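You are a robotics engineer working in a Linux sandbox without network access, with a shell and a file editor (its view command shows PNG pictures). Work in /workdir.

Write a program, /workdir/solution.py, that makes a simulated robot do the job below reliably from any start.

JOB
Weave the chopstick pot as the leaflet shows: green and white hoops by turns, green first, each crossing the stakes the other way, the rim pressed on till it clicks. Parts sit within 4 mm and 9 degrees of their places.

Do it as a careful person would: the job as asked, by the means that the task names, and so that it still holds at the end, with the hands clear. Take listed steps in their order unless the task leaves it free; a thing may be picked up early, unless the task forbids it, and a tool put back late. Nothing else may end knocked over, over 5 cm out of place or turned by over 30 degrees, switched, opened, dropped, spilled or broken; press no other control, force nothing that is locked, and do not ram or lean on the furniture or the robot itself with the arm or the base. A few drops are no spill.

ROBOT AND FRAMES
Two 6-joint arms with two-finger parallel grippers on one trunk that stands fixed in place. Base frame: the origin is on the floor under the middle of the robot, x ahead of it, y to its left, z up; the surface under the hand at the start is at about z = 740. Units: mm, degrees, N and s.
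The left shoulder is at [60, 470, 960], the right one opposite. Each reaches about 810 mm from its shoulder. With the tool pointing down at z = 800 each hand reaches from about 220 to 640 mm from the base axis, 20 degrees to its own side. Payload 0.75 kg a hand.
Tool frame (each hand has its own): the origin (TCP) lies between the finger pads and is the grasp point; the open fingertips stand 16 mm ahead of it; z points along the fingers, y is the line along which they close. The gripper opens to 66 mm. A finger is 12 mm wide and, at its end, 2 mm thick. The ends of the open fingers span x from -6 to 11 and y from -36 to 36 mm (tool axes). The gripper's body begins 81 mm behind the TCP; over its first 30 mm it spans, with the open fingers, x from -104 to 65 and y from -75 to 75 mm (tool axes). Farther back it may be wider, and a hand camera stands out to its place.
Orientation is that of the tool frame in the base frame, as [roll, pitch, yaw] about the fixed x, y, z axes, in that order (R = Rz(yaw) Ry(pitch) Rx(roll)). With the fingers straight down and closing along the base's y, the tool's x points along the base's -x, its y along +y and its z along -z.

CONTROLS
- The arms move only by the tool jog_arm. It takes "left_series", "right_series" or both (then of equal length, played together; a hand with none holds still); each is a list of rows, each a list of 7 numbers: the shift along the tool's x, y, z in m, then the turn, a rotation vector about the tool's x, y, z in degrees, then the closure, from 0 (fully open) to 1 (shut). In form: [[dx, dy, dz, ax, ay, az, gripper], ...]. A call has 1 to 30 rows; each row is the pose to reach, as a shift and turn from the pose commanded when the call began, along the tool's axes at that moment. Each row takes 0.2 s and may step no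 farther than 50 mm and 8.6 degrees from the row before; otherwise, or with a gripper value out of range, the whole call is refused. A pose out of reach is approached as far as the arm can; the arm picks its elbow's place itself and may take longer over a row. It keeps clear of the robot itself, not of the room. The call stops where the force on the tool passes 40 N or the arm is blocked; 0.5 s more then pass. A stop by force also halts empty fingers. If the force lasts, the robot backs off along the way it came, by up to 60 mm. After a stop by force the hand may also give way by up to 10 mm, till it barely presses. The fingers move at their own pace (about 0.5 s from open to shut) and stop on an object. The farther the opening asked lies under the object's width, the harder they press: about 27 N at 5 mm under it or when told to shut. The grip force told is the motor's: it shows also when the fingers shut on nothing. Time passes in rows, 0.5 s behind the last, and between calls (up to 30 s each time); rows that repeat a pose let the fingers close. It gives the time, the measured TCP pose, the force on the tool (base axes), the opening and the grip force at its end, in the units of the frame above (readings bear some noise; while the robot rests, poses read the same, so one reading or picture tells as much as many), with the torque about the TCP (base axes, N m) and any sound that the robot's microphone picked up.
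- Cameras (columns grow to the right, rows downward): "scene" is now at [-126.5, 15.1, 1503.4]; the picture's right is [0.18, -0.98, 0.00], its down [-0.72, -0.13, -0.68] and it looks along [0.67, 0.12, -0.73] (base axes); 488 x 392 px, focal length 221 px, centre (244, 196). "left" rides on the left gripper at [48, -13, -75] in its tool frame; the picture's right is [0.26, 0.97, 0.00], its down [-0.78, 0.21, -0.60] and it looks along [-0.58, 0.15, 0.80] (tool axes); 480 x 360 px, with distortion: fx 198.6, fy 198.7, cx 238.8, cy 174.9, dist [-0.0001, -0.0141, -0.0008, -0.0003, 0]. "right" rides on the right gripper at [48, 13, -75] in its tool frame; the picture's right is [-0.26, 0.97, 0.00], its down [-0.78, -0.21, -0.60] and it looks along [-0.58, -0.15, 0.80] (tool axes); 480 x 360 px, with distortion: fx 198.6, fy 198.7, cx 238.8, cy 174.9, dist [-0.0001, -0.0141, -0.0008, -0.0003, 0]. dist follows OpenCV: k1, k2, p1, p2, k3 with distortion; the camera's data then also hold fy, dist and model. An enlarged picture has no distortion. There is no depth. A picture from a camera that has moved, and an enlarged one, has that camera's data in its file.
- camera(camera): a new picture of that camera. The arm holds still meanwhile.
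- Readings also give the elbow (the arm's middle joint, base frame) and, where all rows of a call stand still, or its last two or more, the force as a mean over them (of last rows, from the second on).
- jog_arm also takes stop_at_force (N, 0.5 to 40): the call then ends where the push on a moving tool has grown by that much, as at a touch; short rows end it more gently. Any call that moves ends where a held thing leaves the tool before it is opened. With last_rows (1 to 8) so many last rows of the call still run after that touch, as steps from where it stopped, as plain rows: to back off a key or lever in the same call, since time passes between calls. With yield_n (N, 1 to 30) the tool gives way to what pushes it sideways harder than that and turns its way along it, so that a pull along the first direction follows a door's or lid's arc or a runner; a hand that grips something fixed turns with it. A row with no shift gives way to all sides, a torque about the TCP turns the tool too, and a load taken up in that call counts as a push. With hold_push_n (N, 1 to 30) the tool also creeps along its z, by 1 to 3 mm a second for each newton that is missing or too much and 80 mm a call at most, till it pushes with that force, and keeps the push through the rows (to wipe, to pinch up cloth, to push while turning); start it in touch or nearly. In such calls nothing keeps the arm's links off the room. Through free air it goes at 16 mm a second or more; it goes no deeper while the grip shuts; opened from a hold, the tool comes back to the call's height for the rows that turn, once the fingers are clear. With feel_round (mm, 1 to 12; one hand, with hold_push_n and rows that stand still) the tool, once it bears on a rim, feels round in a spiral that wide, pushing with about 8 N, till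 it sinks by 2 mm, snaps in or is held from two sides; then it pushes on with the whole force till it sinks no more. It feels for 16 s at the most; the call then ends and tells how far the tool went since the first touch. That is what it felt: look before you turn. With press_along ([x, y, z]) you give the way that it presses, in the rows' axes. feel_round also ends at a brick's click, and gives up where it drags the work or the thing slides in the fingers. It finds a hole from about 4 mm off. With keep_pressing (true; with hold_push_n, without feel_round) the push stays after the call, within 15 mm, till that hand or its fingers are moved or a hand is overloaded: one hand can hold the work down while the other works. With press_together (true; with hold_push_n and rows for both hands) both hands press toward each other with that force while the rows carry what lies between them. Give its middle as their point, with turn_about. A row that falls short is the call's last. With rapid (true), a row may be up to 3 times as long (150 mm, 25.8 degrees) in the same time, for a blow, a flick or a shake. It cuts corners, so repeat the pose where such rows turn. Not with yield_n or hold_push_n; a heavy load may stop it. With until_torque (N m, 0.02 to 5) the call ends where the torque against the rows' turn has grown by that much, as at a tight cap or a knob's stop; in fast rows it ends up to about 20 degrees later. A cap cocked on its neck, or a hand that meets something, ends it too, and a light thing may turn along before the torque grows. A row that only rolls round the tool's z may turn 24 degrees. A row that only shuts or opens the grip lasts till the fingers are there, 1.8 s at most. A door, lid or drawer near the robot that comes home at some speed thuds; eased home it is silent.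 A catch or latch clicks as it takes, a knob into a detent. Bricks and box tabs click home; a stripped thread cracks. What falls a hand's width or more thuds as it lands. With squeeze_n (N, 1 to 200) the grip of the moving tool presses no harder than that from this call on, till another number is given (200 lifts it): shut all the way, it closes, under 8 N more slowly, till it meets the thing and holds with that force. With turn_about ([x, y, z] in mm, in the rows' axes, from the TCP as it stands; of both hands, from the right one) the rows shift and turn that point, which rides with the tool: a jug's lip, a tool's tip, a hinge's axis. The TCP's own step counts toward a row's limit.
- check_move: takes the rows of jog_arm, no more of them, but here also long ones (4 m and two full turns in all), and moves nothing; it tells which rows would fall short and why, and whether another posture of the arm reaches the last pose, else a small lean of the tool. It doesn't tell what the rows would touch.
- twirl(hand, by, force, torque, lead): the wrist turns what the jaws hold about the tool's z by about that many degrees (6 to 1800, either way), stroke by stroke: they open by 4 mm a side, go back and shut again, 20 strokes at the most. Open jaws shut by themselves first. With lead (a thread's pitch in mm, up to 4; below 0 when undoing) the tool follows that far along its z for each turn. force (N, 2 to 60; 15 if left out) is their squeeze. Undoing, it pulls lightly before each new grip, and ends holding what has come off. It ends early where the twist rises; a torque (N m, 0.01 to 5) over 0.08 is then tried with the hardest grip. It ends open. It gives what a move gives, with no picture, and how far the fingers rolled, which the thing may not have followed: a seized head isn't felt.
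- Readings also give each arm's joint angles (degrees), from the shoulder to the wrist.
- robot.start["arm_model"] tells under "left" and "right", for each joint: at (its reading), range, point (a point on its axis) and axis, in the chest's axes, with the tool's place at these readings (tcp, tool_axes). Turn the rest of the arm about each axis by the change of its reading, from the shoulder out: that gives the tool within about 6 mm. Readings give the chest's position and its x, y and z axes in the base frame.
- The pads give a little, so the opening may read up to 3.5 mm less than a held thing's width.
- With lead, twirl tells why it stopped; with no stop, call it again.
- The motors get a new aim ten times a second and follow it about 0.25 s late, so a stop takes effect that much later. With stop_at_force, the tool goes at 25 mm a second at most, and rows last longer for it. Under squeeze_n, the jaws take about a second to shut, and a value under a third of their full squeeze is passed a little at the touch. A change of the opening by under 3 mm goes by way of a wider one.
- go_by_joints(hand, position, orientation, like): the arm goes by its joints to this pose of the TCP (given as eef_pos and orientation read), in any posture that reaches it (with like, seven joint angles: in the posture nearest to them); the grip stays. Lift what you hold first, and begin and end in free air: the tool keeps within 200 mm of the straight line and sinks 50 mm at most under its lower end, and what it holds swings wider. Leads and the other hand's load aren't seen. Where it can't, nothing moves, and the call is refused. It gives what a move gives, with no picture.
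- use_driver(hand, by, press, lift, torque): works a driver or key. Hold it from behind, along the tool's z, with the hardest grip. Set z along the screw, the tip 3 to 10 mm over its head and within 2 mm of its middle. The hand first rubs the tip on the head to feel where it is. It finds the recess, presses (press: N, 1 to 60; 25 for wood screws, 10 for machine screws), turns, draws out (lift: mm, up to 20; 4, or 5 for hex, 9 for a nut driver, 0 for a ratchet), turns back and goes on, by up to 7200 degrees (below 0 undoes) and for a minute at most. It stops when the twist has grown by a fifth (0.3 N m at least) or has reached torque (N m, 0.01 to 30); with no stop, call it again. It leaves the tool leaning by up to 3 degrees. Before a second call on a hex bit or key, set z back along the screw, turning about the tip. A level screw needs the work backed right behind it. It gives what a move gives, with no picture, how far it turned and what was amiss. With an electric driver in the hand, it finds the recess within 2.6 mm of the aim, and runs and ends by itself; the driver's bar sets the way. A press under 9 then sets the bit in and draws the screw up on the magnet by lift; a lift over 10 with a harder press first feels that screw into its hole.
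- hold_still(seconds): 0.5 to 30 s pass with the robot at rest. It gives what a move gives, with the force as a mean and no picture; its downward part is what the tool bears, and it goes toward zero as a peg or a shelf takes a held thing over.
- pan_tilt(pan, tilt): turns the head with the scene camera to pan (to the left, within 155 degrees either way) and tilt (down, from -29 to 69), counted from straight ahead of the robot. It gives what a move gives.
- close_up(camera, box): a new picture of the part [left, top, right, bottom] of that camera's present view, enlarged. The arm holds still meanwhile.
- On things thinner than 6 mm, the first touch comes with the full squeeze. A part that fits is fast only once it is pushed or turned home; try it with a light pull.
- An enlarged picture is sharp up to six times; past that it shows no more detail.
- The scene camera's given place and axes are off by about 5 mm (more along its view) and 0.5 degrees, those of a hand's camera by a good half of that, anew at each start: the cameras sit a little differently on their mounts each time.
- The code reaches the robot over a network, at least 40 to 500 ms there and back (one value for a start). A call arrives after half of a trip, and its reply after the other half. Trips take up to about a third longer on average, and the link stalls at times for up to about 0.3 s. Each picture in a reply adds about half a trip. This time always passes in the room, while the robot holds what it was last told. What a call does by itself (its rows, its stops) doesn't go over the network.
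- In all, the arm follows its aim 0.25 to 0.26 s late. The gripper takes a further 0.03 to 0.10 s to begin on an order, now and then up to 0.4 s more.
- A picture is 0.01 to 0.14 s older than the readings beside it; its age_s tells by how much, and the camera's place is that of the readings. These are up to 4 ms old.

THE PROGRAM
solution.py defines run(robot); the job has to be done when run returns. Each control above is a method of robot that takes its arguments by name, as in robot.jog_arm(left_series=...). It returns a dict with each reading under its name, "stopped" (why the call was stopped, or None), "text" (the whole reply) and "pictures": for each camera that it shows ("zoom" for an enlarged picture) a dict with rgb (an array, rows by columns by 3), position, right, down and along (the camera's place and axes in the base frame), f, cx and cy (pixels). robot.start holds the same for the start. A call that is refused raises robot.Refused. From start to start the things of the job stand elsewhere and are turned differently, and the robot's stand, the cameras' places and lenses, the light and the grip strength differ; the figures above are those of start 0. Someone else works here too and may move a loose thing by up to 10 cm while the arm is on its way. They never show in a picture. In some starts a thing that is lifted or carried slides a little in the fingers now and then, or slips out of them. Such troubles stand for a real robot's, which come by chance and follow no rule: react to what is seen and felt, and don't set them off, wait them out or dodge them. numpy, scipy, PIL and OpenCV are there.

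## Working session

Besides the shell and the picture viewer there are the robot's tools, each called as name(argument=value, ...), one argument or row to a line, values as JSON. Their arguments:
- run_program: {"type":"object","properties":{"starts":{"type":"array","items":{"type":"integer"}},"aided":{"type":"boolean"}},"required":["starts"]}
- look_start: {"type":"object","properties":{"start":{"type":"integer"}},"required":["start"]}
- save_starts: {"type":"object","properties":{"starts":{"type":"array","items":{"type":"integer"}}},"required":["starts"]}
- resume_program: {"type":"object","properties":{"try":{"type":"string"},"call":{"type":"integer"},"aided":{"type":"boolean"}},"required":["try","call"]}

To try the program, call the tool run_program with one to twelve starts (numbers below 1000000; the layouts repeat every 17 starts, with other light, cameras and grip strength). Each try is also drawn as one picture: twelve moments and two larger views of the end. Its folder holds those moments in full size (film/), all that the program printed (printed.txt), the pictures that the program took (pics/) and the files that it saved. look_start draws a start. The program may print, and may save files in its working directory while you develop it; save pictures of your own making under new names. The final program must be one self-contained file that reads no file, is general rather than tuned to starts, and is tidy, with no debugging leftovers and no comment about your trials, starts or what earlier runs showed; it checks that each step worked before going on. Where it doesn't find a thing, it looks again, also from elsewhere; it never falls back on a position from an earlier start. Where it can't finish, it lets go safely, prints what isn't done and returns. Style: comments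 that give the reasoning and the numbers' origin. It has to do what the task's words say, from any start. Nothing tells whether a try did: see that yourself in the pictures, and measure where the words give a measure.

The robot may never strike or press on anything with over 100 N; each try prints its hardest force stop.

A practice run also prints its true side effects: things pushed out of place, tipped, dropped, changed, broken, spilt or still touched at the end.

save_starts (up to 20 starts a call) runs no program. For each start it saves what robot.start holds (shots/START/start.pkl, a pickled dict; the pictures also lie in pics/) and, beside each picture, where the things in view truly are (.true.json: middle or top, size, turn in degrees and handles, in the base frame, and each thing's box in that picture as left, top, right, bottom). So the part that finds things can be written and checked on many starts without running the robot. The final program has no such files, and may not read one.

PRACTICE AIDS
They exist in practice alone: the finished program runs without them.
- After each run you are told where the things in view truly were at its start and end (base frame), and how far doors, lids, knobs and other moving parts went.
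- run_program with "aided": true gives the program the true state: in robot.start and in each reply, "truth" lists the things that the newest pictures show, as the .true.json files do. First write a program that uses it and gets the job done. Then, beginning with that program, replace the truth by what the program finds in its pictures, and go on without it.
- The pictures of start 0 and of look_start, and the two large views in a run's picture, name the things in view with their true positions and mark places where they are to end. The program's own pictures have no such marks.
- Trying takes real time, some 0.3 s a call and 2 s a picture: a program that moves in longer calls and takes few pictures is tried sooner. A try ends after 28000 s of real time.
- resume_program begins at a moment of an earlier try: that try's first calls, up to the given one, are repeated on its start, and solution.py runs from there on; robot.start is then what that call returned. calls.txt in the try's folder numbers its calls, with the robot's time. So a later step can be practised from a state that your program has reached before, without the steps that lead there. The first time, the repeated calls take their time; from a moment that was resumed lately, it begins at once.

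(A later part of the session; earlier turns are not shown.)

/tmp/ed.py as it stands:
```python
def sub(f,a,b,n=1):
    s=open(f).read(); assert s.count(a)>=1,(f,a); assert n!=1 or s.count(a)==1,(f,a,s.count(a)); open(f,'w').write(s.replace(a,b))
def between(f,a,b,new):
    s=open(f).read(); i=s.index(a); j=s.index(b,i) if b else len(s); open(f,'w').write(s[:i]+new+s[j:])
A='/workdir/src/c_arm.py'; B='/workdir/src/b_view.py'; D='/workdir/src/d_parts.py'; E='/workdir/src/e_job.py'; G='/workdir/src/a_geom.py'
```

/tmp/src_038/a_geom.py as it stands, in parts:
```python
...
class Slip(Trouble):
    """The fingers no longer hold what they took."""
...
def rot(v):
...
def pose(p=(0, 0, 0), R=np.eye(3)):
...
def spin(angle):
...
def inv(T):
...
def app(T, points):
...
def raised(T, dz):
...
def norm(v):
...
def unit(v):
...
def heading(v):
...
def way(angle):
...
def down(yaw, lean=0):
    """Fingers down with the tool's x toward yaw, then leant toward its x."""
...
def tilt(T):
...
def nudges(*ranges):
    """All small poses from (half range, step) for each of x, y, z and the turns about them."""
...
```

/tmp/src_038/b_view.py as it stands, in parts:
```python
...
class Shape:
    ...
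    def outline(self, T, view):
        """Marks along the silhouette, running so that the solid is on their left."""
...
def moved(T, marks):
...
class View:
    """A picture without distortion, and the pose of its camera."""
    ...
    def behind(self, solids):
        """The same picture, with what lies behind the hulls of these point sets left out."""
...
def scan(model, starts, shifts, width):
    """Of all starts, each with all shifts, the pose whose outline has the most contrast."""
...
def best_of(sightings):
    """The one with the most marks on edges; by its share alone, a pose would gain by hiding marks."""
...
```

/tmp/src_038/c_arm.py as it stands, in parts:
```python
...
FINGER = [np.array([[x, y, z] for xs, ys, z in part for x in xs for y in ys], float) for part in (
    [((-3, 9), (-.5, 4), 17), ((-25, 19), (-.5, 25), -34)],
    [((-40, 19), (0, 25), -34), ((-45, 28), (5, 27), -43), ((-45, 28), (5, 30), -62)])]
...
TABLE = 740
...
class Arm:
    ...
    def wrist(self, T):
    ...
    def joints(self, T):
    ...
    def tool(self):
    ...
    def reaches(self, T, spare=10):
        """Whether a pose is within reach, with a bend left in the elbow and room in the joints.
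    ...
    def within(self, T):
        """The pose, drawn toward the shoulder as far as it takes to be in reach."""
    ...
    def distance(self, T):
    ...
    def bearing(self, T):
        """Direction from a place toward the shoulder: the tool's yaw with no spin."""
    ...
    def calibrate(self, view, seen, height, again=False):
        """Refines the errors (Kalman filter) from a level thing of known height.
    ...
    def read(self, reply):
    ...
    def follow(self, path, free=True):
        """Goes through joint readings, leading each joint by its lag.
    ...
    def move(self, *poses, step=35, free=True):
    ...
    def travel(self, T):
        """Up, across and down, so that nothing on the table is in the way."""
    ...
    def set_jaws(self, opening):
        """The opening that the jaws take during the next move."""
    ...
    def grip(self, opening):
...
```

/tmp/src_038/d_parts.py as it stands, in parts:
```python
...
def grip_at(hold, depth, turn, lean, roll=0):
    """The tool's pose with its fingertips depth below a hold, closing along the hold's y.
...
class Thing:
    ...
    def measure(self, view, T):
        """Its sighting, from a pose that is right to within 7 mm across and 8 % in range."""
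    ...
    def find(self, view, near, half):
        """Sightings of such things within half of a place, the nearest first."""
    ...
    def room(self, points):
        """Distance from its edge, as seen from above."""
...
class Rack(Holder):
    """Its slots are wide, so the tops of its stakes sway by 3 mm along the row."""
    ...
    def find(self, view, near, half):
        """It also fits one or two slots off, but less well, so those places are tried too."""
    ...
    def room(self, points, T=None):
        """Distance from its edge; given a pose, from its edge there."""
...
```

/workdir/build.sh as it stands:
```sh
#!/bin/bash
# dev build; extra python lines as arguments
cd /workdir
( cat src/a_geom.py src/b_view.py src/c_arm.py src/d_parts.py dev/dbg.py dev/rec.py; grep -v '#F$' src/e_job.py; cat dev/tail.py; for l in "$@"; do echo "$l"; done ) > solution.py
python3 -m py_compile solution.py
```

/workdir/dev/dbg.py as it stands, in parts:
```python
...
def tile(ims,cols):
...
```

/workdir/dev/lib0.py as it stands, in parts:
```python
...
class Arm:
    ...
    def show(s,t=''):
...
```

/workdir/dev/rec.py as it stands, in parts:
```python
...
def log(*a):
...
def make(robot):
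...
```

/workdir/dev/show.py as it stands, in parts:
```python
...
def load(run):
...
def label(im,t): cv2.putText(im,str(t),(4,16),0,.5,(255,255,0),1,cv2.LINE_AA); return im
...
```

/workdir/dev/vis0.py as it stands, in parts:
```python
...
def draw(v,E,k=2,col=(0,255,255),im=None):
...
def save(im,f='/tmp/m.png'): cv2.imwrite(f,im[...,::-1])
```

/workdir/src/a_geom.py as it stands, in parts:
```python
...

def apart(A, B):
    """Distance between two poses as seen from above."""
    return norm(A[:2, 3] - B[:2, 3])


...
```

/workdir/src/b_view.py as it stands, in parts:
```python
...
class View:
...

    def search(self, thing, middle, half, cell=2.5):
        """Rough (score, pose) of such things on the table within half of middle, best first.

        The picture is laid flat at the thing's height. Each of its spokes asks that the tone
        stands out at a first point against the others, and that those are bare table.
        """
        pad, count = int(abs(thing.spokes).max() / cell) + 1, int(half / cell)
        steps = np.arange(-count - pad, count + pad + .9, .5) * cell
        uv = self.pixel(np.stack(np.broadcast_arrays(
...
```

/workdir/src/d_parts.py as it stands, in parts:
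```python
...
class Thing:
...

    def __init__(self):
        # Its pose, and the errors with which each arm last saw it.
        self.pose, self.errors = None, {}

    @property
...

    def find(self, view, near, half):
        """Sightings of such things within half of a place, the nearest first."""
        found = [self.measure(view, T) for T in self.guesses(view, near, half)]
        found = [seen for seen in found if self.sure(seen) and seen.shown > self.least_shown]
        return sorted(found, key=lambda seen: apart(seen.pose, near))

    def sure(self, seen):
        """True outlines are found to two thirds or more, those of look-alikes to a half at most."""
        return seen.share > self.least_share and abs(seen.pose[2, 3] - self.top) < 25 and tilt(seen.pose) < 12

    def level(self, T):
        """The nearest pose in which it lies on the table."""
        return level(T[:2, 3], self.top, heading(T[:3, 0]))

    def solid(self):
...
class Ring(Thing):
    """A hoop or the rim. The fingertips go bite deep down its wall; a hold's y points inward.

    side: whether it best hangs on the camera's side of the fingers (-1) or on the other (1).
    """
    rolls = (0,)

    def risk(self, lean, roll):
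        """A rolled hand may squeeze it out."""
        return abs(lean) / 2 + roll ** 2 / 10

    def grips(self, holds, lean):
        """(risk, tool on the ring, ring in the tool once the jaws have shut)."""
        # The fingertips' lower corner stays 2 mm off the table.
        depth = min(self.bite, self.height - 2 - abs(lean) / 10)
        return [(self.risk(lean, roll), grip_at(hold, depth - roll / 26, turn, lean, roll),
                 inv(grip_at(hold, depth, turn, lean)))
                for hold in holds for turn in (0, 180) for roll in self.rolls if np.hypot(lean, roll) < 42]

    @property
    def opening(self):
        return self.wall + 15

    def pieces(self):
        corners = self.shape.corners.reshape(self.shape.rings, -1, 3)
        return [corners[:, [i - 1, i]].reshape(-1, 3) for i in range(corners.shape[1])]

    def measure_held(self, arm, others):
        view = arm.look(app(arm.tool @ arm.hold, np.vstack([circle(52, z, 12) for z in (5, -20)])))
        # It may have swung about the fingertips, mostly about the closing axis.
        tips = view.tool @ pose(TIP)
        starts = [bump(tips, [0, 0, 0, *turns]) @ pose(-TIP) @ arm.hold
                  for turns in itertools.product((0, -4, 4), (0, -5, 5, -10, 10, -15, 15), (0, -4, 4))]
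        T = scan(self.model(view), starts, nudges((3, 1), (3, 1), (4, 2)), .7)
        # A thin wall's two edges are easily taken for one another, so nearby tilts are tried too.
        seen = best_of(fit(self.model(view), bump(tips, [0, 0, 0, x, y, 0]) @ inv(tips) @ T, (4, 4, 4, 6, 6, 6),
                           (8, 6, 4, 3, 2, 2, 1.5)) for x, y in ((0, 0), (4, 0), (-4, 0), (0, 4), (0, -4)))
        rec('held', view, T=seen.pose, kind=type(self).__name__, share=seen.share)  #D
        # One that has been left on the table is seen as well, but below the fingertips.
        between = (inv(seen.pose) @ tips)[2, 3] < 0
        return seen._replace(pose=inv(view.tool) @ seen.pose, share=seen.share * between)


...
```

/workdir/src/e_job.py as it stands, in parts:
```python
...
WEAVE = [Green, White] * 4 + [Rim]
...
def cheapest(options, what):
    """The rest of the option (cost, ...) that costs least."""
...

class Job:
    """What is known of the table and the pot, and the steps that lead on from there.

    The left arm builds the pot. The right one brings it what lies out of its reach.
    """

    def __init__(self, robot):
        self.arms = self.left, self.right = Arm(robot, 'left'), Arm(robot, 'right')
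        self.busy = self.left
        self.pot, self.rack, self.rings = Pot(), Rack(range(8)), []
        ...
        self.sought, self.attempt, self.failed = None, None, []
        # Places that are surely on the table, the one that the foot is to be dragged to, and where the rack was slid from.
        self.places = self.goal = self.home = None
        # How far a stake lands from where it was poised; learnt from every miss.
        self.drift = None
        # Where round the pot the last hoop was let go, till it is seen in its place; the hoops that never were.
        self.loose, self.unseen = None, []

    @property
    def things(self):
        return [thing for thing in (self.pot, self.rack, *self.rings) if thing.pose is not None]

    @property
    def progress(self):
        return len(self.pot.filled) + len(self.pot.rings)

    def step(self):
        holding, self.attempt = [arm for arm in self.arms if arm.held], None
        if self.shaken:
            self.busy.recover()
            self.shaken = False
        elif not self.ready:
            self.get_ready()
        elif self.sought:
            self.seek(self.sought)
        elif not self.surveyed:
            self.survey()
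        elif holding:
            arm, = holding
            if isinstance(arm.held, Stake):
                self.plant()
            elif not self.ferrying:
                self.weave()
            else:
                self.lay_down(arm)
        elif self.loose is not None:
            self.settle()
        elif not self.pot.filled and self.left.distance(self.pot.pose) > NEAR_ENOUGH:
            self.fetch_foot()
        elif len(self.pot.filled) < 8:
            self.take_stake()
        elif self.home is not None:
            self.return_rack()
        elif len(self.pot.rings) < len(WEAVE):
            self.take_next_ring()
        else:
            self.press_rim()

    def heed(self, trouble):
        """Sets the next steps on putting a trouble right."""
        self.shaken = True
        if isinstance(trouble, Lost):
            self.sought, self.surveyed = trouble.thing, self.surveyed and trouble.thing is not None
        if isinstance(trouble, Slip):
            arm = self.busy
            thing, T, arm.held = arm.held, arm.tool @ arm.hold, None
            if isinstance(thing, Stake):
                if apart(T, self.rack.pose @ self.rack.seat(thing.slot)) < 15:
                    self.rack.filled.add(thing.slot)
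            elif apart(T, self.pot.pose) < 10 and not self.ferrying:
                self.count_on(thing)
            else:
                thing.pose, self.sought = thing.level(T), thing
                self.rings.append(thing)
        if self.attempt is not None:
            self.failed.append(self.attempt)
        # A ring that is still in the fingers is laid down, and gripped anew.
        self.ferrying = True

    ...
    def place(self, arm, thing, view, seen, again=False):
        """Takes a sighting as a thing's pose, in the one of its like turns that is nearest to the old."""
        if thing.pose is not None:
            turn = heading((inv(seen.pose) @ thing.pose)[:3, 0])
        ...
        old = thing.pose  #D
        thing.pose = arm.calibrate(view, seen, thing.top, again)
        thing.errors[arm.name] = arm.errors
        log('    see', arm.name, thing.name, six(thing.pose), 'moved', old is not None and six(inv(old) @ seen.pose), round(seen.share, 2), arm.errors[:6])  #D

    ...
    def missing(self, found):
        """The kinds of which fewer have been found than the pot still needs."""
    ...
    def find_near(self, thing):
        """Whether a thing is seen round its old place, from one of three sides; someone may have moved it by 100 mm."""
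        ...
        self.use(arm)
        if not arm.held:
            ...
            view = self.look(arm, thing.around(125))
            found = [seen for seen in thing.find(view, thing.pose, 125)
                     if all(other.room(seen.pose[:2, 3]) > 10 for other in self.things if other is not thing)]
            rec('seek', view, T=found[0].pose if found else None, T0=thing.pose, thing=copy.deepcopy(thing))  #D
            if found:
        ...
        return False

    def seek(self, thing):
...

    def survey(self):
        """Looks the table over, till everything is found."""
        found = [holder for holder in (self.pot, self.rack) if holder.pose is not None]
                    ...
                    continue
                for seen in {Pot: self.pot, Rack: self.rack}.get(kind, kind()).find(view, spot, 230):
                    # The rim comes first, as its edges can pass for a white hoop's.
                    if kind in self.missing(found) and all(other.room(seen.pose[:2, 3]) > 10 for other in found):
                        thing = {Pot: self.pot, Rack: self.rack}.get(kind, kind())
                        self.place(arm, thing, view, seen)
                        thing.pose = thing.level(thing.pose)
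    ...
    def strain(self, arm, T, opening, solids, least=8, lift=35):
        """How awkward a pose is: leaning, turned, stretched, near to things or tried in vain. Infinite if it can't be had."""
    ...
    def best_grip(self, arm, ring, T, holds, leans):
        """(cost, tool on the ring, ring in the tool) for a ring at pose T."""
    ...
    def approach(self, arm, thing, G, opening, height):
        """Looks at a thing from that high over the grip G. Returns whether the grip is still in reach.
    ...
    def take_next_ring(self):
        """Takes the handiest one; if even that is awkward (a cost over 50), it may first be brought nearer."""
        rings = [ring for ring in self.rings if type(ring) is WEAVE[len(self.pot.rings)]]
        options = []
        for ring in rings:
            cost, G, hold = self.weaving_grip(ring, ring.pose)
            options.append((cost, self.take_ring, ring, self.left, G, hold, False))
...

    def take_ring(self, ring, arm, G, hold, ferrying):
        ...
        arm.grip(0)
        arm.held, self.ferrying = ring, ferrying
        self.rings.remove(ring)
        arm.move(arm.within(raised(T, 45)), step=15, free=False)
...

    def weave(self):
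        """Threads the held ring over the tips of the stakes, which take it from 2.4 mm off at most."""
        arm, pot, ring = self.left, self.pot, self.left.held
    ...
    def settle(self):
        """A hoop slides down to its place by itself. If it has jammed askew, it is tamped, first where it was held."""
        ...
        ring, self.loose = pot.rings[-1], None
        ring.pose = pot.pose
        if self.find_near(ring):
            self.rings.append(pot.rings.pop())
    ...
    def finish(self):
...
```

View /tmp/m2.png

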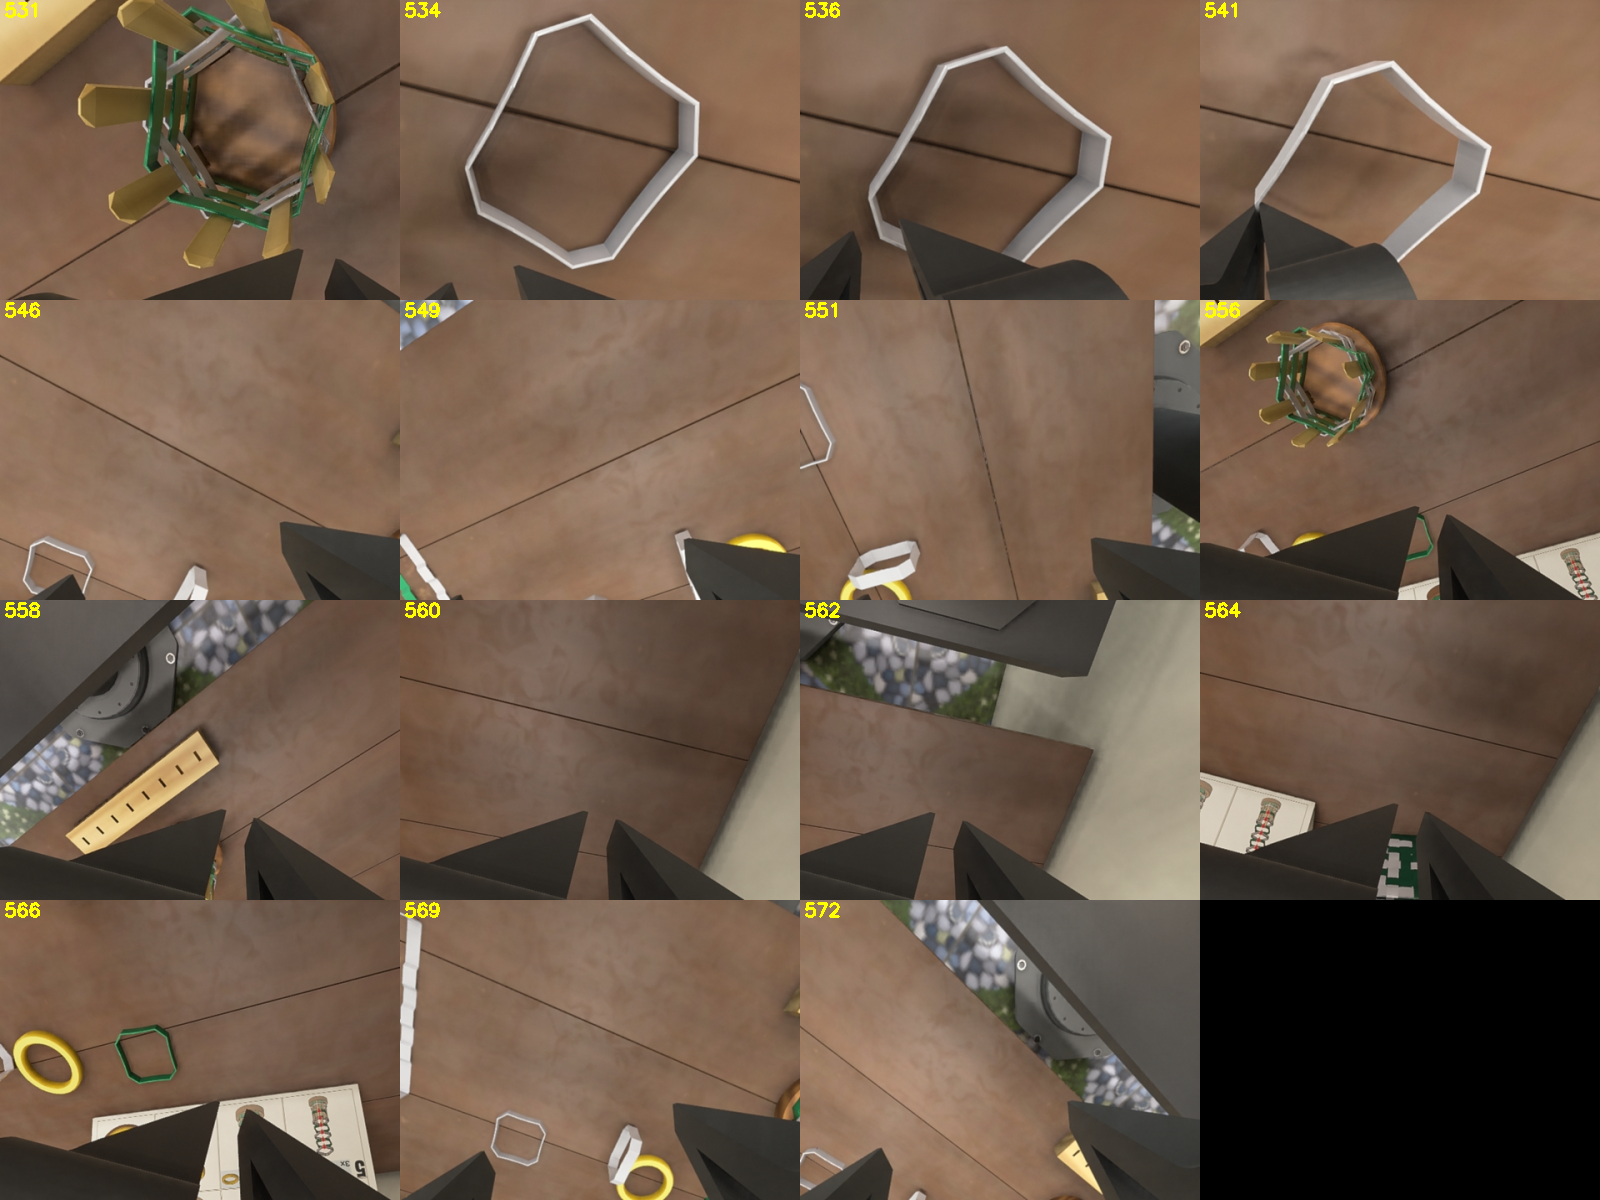

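```bash
cd /workdir; python3 - <<'E'
exec(open('/tmp/ed.py').read())
sub(B,'''    def search(self, thing, middle, half, cell=2.5):''','''    def patches(self, thing, height):
        """Middles of the patches that have a thing's tone, taken to be at that height, and their areas."""
        tone = self.log @ np.float32(thing.tone)
        mask = (tone > np.median(tone[self.hidden == 0]) + thing.rise / 2) & (self.hidden == 0)
        _, _, sizes, pixels = cv2.connectedComponentsWithStats(cv2.dilate(np.uint8(mask), None))
        sights = np.c_[(pixels[1:] - self.centre) / self.f, np.ones(len(pixels) - 1)] @ self.pose[:3, :3].T
        depths = (height - self.place[2]) / sights[:, 2]
        return zip(self.place + sights * depths[:, None], sizes[1:, cv2.CC_STAT_AREA] * (depths / self.f) ** 2)

    def search(self, thing, middle, half, cell=2.5):''')
sub(D,'''    def __init__(self):
        # Its pose, and the errors with which each arm last saw it.
        self.pose, self.errors = None, {}
''','''    def __init__(self, fallen=False):
        # Its pose, the errors with which each arm last saw it, and whether it fell and so may not lie flat.
        self.pose, self.errors, self.fallen = None, {}, fallen
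''')
sub(D,'''    def level(self, T):
        """The nearest pose in which it lies on the table."""
''','''    def distinct(self, seen, others):
        """Whether a sighting is none of these other things; what fell may overlap them by half."""
        return all(other.room(seen.pose[:2, 3]) > (-25 if self.fallen else 10) for other in others if other is not self)

    def level(self, T):
        """The nearest pose in which it lies on the table."""
''')
sub(D,'''    rolls = (0,)

    def risk(self, lean, roll):
        """A rolled hand''','''    rolls = (0,)

    def resting(self, xy, yaw, slope, turn):
        """Its pose with its middle over a place and its lowest corner on the table."""
        T = level(xy, 0, yaw) @ pose(R=rot([slope, 0, 0])) @ level((0, 0), self.height / 2, turn)
        return raised(T, TABLE - app(T, self.shape.corners)[:, 2].min())

    def guesses(self, view, near, half):
        """After a fall it may lean on another ring (12 degrees) or on the rack (25), or stand on its edge."""
        flat, model = super().guesses(view, near, half), self.model(view)
        if not self.fallen:
            return flat
        leaning = [scan(model, [self.resting(T[:2, 3], yaw, slope, heading(T[:3, 0]) - yaw + turn)
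                                for yaw in range(0, 360, 30) for slope in (12, 25) for turn in (0, -8, 8)],
                        nudges((14, 2), (14, 2)), 1.5) for T in flat]
        # On its edge it covers 1200 square mm or more; a finger may hide half of that, a neighbour may add to it.
        places = [xy for xy, area in view.patches(self, TABLE + 40) if 600 < area < 7000 and abs(xy - near[:3, 3])[:2].max() < half]
        standing = []
        for xy, turn in itertools.product(places, (45, 0)):
            edge = self.resting((0, 0), 0, 90, turn)
            standing.append(scan(model, [self.resting(xy, yaw, 90, turn) for yaw in range(0, 180, 8)],
                                 inv(edge) @ nudges((24, 3), (24, 3)) @ edge, 2))
        return flat + leaning + standing

    def sure(self, seen):
        if not self.fallen:
            return super().sure(seen)
        return seen.share > self.least_share and -25 < app(seen.pose, self.shape.corners)[:, 2].min() - TABLE < 40

    def level(self, T):
        return T if tilt(T) > 60 else super().level(T)

    def risk(self, lean, roll):
        """A rolled hand''')
E
cat > /tmp/stand.py <<'E'
exec(open('/workdir/dev/show.py').read().split("if __name__")[0])
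def mnt(s):
    u,_,w=np.linalg.svd(np.c_[[0.26*s,0.97,0],[-.78,.21*s,-.6],[-.58,.15*s,.8]]); return pose([48,-13*s,-75],u@w)
def view(run,n):
    j=json.load(open(f'/workdir/runs/{run}/pics/{n}_zoom.json')); j['rgb']=cv2.imread(f'/workdir/runs/{run}/pics/{n}_zoom.png')[...,::-1].copy()
    v0=View(j); best=None
    for s in (1,-1):
        for op in (9,66):
            t=v0.pose@inv(mnt(s)); v=v0.behind(app(t,(part+[0,op/2,0])*[1,k,1]) for k in (-1,1) for part in FINGER)
            c=v.rgb[v.hidden>0][:,0].mean() if v.hidden.any() else 999
            if best is None or c<best[0]: best=c,v
    return best[1]
ims=[]; K=globals()[sys.argv[1]]
for n in map(int,sys.argv[2:]):
    v=view('038_start69',n); r=K(True); d=v.pose[:3,:3]@np.r_[(np.array([240,180])-v.centre)/v.f,1]; near=level(v.place+d*(755-v.place[2])/d[2],755)
    t=time.time(); G=r.guesses(v,near,260); t1=time.time(); S=[r.measure(v,T) for T in G]
    print(n,len(G),'%.1f %.1f'%(t1-t,time.time()-t1),[(app(s.pose,[0,0,-7]).round().tolist(),int(tilt(s.pose)),round(float(s.share),2),round(float(s.shown),2),bool(r.sure(s))) for s in S if s.share>.5 and s.shown>.3])
    im=v.rgb.copy()
    for s in S:
        if r.sure(s) and s.shown>.3: draw(v,moved(s.pose,r.shape.outline(s.pose,v)),1,im=im)
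    ims.append(label(im,n))
save(tile(ims,4))
E
python3 /tmp/stand.py White 546 551 556 566 569 572 574 576 578 580 582 585 587 589 591 593
```

```text
546 6 1.5 0.5 [([600.0, -257.0, 742.0], 3, 0.92, 0.58, True), ([599.0, -257.0, 747.0], 3, 0.89, 0.57, True), ([548.0, -112.0, 773.0], 89, 0.63, 0.45, True)]
551 4 1.0 0.3 [([596.0, -253.0, 741.0], 3, 0.92, 0.41, True), ([598.0, -252.0, 734.0], 6, 0.92, 0.41, True), ([542.0, -111.0, 783.0], 91, 0.83, 0.77, True)]
556 4 1.0 0.3 [([386.0, 75.0, 765.0], 23, 0.52, 1.0, False)]
566 2 0.6 0.2 []
569 10 2.4 0.8 [([596.0, -257.0, 749.0], 2, 0.88, 1.0, True), ([594.0, -257.0, 753.0], 4, 0.89, 1.0, True), ([543.0, -115.0, 781.0], 90, 0.78, 1.0, True)]
572 2 0.5 0.2 [([188.0, -254.0, 784.0], 98, 0.54, 0.87, False)]
574 10 2.4 0.8 [([600.0, -264.0, 751.0], 3, 0.92, 1.0, True), ([599.0, -264.0, 752.0], 3, 0.94, 1.0, True), ([549.0, -120.0, 780.0], 90, 0.76, 1.0, True), ([829.0, -424.0, 741.0], 86, 0.6, 0.82, False), ([791.0, -406.0, 781.0], 88, 0.66, 0.83, True)]
576 10 2.3 0.8 [([587.0, -258.0, 752.0], 4, 0.86, 0.39, True), ([589.0, -257.0, 755.0], 11, 0.92, 0.39, True), ([339.0, -535.0, 808.0], 95, 0.62, 1.0, True), ([338.0, -505.0, 797.0], 95, 0.59, 1.0, False), ([493.0, -431.0, 774.0], 87, 0.83, 1.0, True), ([496.0, -431.0, 780.0], 87, 0.86, 1.0, True), ([498.0, -515.0, 778.0], 75, 0.88, 1.0, True), ([457.0, -565.0, 762.0], 70, 0.82, 1.0, True)]
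578 4 0.9 0.3 [([183.0, 20.0, 780.0], 97, 0.56, 1.0, False), ([182.0, 52.0, 784.0], 97, 0.62, 0.71, True)]
580 16 3.9 1.3 [([183.0, -376.0, 755.0], 95, 0.54, 1.0, False), ([238.0, -522.0, 746.0], 87, 0.51, 1.0, False), ([322.0, -498.0, 782.0], 77, 0.53, 1.0, False), ([451.0, -537.0, 808.0], 68, 0.56, 0.61, False), ([427.0, -427.0, 759.0], 83, 0.77, 1.0, True), ([430.0, -425.0, 778.0], 83, 0.84, 1.0, True)]
582 18 4.3 1.5 [([593.0, -265.0, 751.0], 4, 0.95, 1.0, True), ([593.0, -265.0, 752.0], 4, 0.94, 1.0, True), ([550.0, -525.0, 757.0], 71, 0.85, 1.0, True), ([545.0, -436.0, 758.0], 83, 0.77, 1.0, True), ([547.0, -433.0, 786.0], 83, 0.73, 1.0, True), ([804.0, -403.0, 749.0], 89, 0.52, 1.0, False), ([800.0, -330.0, 773.0], 91, 0.53, 1.0, False)]
585 2 0.5 0.2 []
587 0 0.0 0.0 []
589 2 0.6 0.2 [([414.0, 79.0, 742.0], 1, 0.58, 1.0, False), ([408.0, 66.0, 762.0], 8, 0.59, 1.0, False)]
591 2 0.6 0.2 [([395.0, 81.0, 790.0], 5, 0.53, 0.48, False), ([395.0, 82.0, 789.0], 9, 0.55, 0.47, False)]
593 2 0.5 0.2 [([182.0, 103.0, 762.0], 85, 0.61, 0.58, True)]
```

View /tmp/m.png

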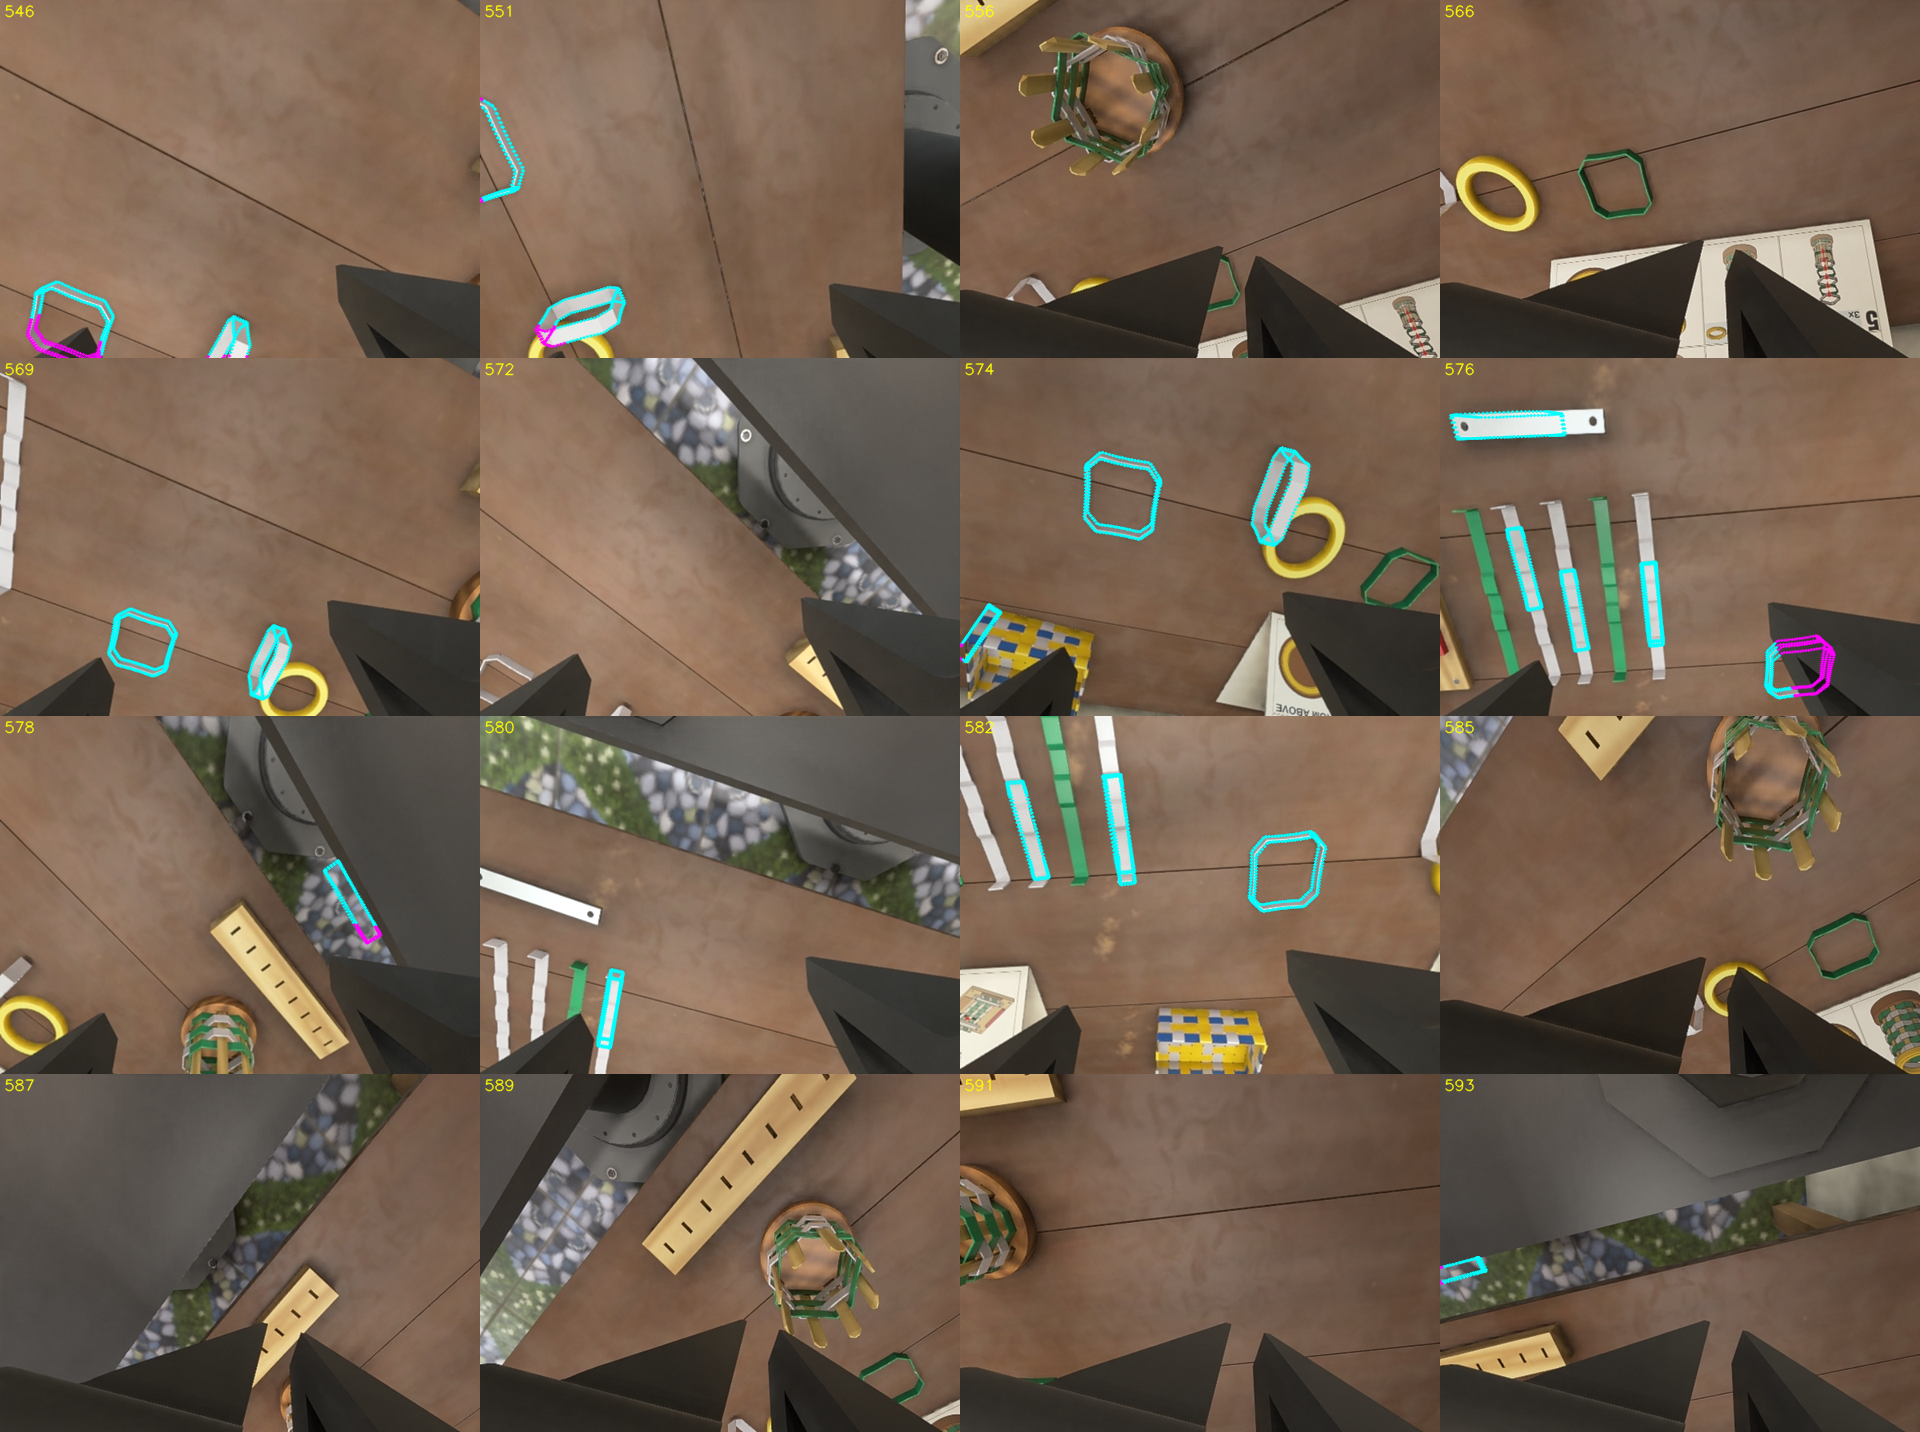

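```bash
cd /workdir; python3 - <<'E'
exec(open('/tmp/ed.py').read())
sub(D,'''    def distinct(self, seen, others):
        """Whether a sighting is none of these other things; what fell may overlap them by half."""
        return all(other.room(seen.pose[:2, 3]) > (-25 if self.fallen else 10) for other in others if other is not self)

''','')
sub(D,'''    def sure(self, seen):
        if not self.fallen:
            return super().sure(seen)
        return seen.share > self.least_share and -25 < app(seen.pose, self.shape.corners)[:, 2].min() - TABLE < 40

    def level(self, T):
        return T if tilt(T) > 60 else super().level(T)
''','''    def find(self, view, near, half):
        """Within 14 degrees of edge on it looks like any loose strap, so that counts only where it is known to stand."""
        found = [seen for seen in super().find(view, near, half)
                 if on_edge(near) or abs(unit(app(inv(seen.pose), view.place))[2]) > np.sin(np.radians(14))]
        return [seen for seen in found if seen is best_of(other for other in found if apart(other.pose, seen.pose) < 20)]

    def sure(self, seen):
        """With any tilt allowed, look-alikes fit better, so more of the outline must be found. It may lie on the rack."""
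        lowest = app(seen.pose, self.shape.corners)[:, 2].min()
        return super().sure(seen) or self.fallen and seen.share > .7 and TABLE - 25 < lowest < Rack.top + 10

    def level(self, T):
        return T if on_edge(T) else super().level(T)
''')
sub(G,'''def apart(A, B):''','''def on_edge(T):
    return tilt(T) > 60


def apart(A, B):''')
sub(E,'''        holding, self.attempt = [arm for arm in self.arms if arm.held], None
''','''        holding, self.attempt = [arm for arm in self.arms if arm.held], None
        standing = [thing for thing in self.things if on_edge(thing.pose)]
''')
sub(E,'''            self.settle()
        elif not''','''            self.settle()
        elif standing:
            self.topple(standing[0])
        elif not''')
sub(E,'''                thing.pose, self.sought = thing.level(T), thing
''','''                thing.pose, thing.fallen, self.sought = level(T[:2, 3], thing.top), True, thing
''')
sub(E,'''        thing.pose = arm.calibrate(view, seen, thing.top, again)
''','''        # Only what lies flat on the table tells of the arm's errors.
        thing.fallen = thing.fallen and (tilt(seen.pose) > 5 or seen.pose[2, 3] > thing.top + 20)
        thing.pose = seen.pose if thing.fallen else arm.calibrate(view, seen, thing.top, again)
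''')
sub(E,'''round(seen.share, 2), arm.errors[:6])  #D''','''round(seen.share, 2), 'FALLEN %.0f' % tilt(seen.pose) if thing.fallen else arm.errors[:6])  #D''')
sub(E,'''            found = [seen for seen in thing.find(view, thing.pose, 125)
                     if all(other.room(seen.pose[:2, 3]) > 10 for other in self.things if other is not thing)]
''','''            found = [seen for seen in thing.find(view, thing.pose, 125) if distinct(thing, seen, self.things)]
''')
sub(E,'''class Job:
''','''def distinct(thing, seen, things):
    """Whether a sighting of a thing is none of the others. What fell may lie half over them, but not over the pot."""
    return all(other.room(seen.pose[:2, 3]) > (-25 if thing.fallen and not isinstance(other, Pot) else 10)
               for other in things if other is not thing)


class Job:
''')
sub(E,'''                for seen in {Pot: self.pot, Rack: self.rack}.get(kind, kind()).find(view, spot, 230):
                    # The rim comes first, as its edges can pass for a white hoop's.
                    if kind in self.missing(found) and all(other.room(seen.pose[:2, 3]) > 10 for other in found):
                        thing = {Pot: self.pot, Rack: self.rack}.get(kind, kind())
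''','''                for seen in self.one_of(kind).find(view, spot, 230):
                    thing = self.one_of(kind)
                    # The rim comes first, as its edges can pass for a white hoop's.
                    if kind in self.missing(found) and distinct(thing, seen, found):
''')
sub(E,'''    def survey(self):
''','''    def one_of(self, kind):
        """A thing to be found. Once the table has been charted, a ring that must be sought again may have fallen."""
        return kind(fallen=self.places is not None) if kind in WEAVE else {Pot: self.pot, Rack: self.rack}[kind]

    def survey(self):
''')
sub(E,'''        rings = [ring for ring in self.rings if type(ring) is WEAVE[len(self.pot.rings)]]
''','''        rings = [ring for ring in self.rings if type(ring) is WEAVE[len(self.pot.rings)]]
        # One that fell may lie on another.
        rings = [ring for ring in rings if ring.fallen] or rings
''')
sub(E,'''        arm.held, self.ferrying = ring, ferrying
''','''        arm.held, self.ferrying, ring.fallen = ring, ferrying, False
''')
sub(E,'''    def weave(self):
''','''    def topple(self, ring):
        """Tips a ring off its edge with the shut fingertips, toward free table.

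        They come down 40 mm before it, to 17 mm under a hoop's top, and go on till they are 25 mm past it.
        """
        middle, axis = ring.middle, way(heading(ring.pose[:3, 2]))[:2]
        solids, others, options = self.solids(), self.solids(but=ring), []
        for arm, push, turn, lean in itertools.product(self.arms, (axis, -axis), (0, 45, -45), range(0, -41, -10)):
            start, end = (grip_at(level(middle + far * push, TABLE + 55, arm.bearing(ring.pose)), 0, turn, lean) for far in (-40, 25))
            landing = middle + ring.radius * push
            room = min(thing.room(landing) for thing in self.things if thing is not ring) - ring.radius
            risk = max(0, 10 - room) + norm(self.places - landing).min()
            options.append((self.strain(arm, start, 0, solids) + self.strain(arm, end, 0, others) + risk, arm, start, end))
        arm, start, end = cheapest(options, f'tip the {ring.name} over')
        log('topple', arm.name, middle, start[:3, 3], end[:3, 3], 180 - tilt(start))  #D
        self.approach(arm, ring, inv(ring.pose) @ start, 66, 70)
        shift = level(ring.middle - middle, 0)
        arm.set_jaws(0)
        arm.move(*(arm.within(shift @ T) for T in (start, end, raised(end, 35))), step=8, free=False)
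        ring.pose = level(arm.tool[:2, 3], ring.top)
        self.seek(ring)

    def weave(self):
''')
sub(D,'''    def resting(self, xy, yaw, slope, turn):''','''    @property
    def middle(self):
        return app(self.pose, [0, 0, -self.height / 2])[:2]

    def resting(self, xy, yaw, slope, turn):''')
sub(E,'''        ring.pose = pot.pose
        if self.find_near(ring):''','''        ring.pose, ring.fallen = pot.pose, True
        if self.find_near(ring):''')
E
cat > dev/drops.py <<'E'
def run(robot):
    job=make(robot); rng=np.random.default_rng(int(robot.start['left_eef_pos'][0]*10))
    def attempt(f,*a):
        try: f(*a)
        except (Trouble,robot.Refused) as t: log('TROUBLE',t); print('   ',t); job.heed(t); return 1
        return 0
    def tidy():
        bad=0
        for _ in range(30):
            if bad>=6: return False
            if job.shaken or not job.ready or job.sought or not job.surveyed or any(a.held for a in job.arms): bad+=attempt(job.step)
            elif any(on_edge(t.pose) for t in job.things): print('    topple'); bad+=attempt(job.step)
            elif any(r.fallen for r in job.rings): print('    lift askew'); bad+=attempt(job.clear_away,[r for r in job.rings if r.fallen][0])
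            else: job.failed=[]; return True
    def take(kinds,only=None):
        for i in rng.permutation(len(job.rings)):
            ring=job.rings[i]
            if type(ring) not in kinds: continue
            for arm in [only] if only else sorted(job.arms,key=lambda a:a.distance(ring.pose))[:1]:
                cost,G,hold=job.best_grip(arm,ring,ring.pose,ring.holds,[0] if only else [0,-12])
                if cost<45:
                    attempt(job.take_ring,ring,arm,G,hold,True)
                    return arm if arm.held and not job.shaken else None
    def hands(arm,xy,z):
        T=level(xy,z); T=T@spin(arm.bearing(T)-heading(arm.hold[0,:2])); return T@inv(arm.hold)
    def stand():
        arm=take([White],job.right)
        if not arm: return
        opts=[]
        for xy in job.places[rng.permutation(len(job.places))]:
            if not 330<norm(xy-arm.shoulder[:2])<520 or min(t.room(xy) for t in job.things)<50: continue
            for da in (90,-90,70,-70,110,-110):
                for roll in (85,-85):
                    T=pose([*xy,TABLE+72+14],rot([0,0,arm.bearing(level(xy,0))+da+90])@rot([roll,0,0])@down(0))
                    q=arm.joints(T)
                    if (T@arm.hold)[2,3]<T[2,3] and abs(q[3])<86 and 20<q[4]<95 and abs(q[5])<150 and q[1]<75 and norm(arm.wrist(T))<590 and job.rack.room((arm.wrist(T)+arm.shoulder)[:2])>150 and job.rack.room(xy)>130: opts.append(T)
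            if opts: break
        if not opts: print('    no pose'); return
        T=opts[0]; arm.travel(hands(arm,T[:2,3],1000))
        def go(*Ts,n=12):
            qs=[arm.q]+[arm.joints(X) for X in Ts]; arm.follow([a+(b-a)*t for a,b in zip(qs,qs[1:]) for t in np.linspace(0,1,n+1)[1:]],free=False)
        up=arm.tool; go(raised(T,130),raised(T,60),T); arm.grip(14); arm.grip(26); arm.grip(40); B=T@pose([0,0,-45]); go(B,raised(B,130),up)
        job.heed(Slip('stood')); return T[:2,3].round()
    def lean():
        arm=take([White,Green,Green,Rim][rng.integers(4):][:1])
        if not arm: return
        for xy in job.places[rng.permutation(len(job.places))]:
            T=hands(arm,xy,TABLE+14+20)
            if 2<min(r.room(xy) for r in job.rings)<25 and job.rack.room(xy)>120 and job.pot.room(xy)>50 and arm.reaches(T) and arm.reaches(raised(T,40)) and xy[1]<520:
                arm.travel(T); arm.grip(arm.release); arm.move(raised(T,40),free=False); n=arm.held.name; job.heed(Slip('leant')); return n,xy
    def drop():
        arm=take([White,Green])
        if not arm: return
        for xy in job.places[rng.permutation(len(job.places))]:
            T=hands(arm,xy,950)@pose(R=rot([rng.uniform(20,45)*np.sign(arm.hold[1,3]),0,0]))
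            if job.rack.room(xy)>130 and 350<xy[0]<500 and -200<xy[1]<420 and arm.reaches(T):
                arm.travel(T); arm.grip(25); n=arm.held.name; job.heed(Slip('dropped')); return n,xy
    try:
        tidy()
        for f in (stand,lean,drop,stand,lean,drop,lean):
            log('=== TRIAL',f.__name__); c=CALLS[0]; out=[]
            attempt(lambda:out.append(f())); print(c,f.__name__,out)
            if not tidy(): print('GAVE UP'); break
        job.finish()
    except Exception: print(traceback.format_exc()[-900:])
E
./build.sh "$(cat dev/drops.py)"; ./final.sh /tmp/f.py; python3 /tmp/stand.py White 551 569 574 576 582 | cut -c1-60
```

```text
unused def run
216:        log = np.log(cv2.GaussianBlur(self.rgb.astype(np.float32), (0, 0), .8) + 12)
2063 /tmp/f.py
551 4 1.1 0.3 [([596.0, -253.0, 741.0], 3, 0.92, 0.41, True)
569 10 2.6 0.8 [([596.0, -257.0, 749.0], 2, 0.88, 1.0, True)
574 10 2.6 0.9 [([600.0, -264.0, 751.0], 3, 0.92, 1.0, True)
576 10 2.5 0.9 [([587.0, -258.0, 752.0], 4, 0.86, 0.39, True
582 18 4.4 1.5 [([593.0, -265.0, 751.0], 4, 0.95, 1.0, True)
```

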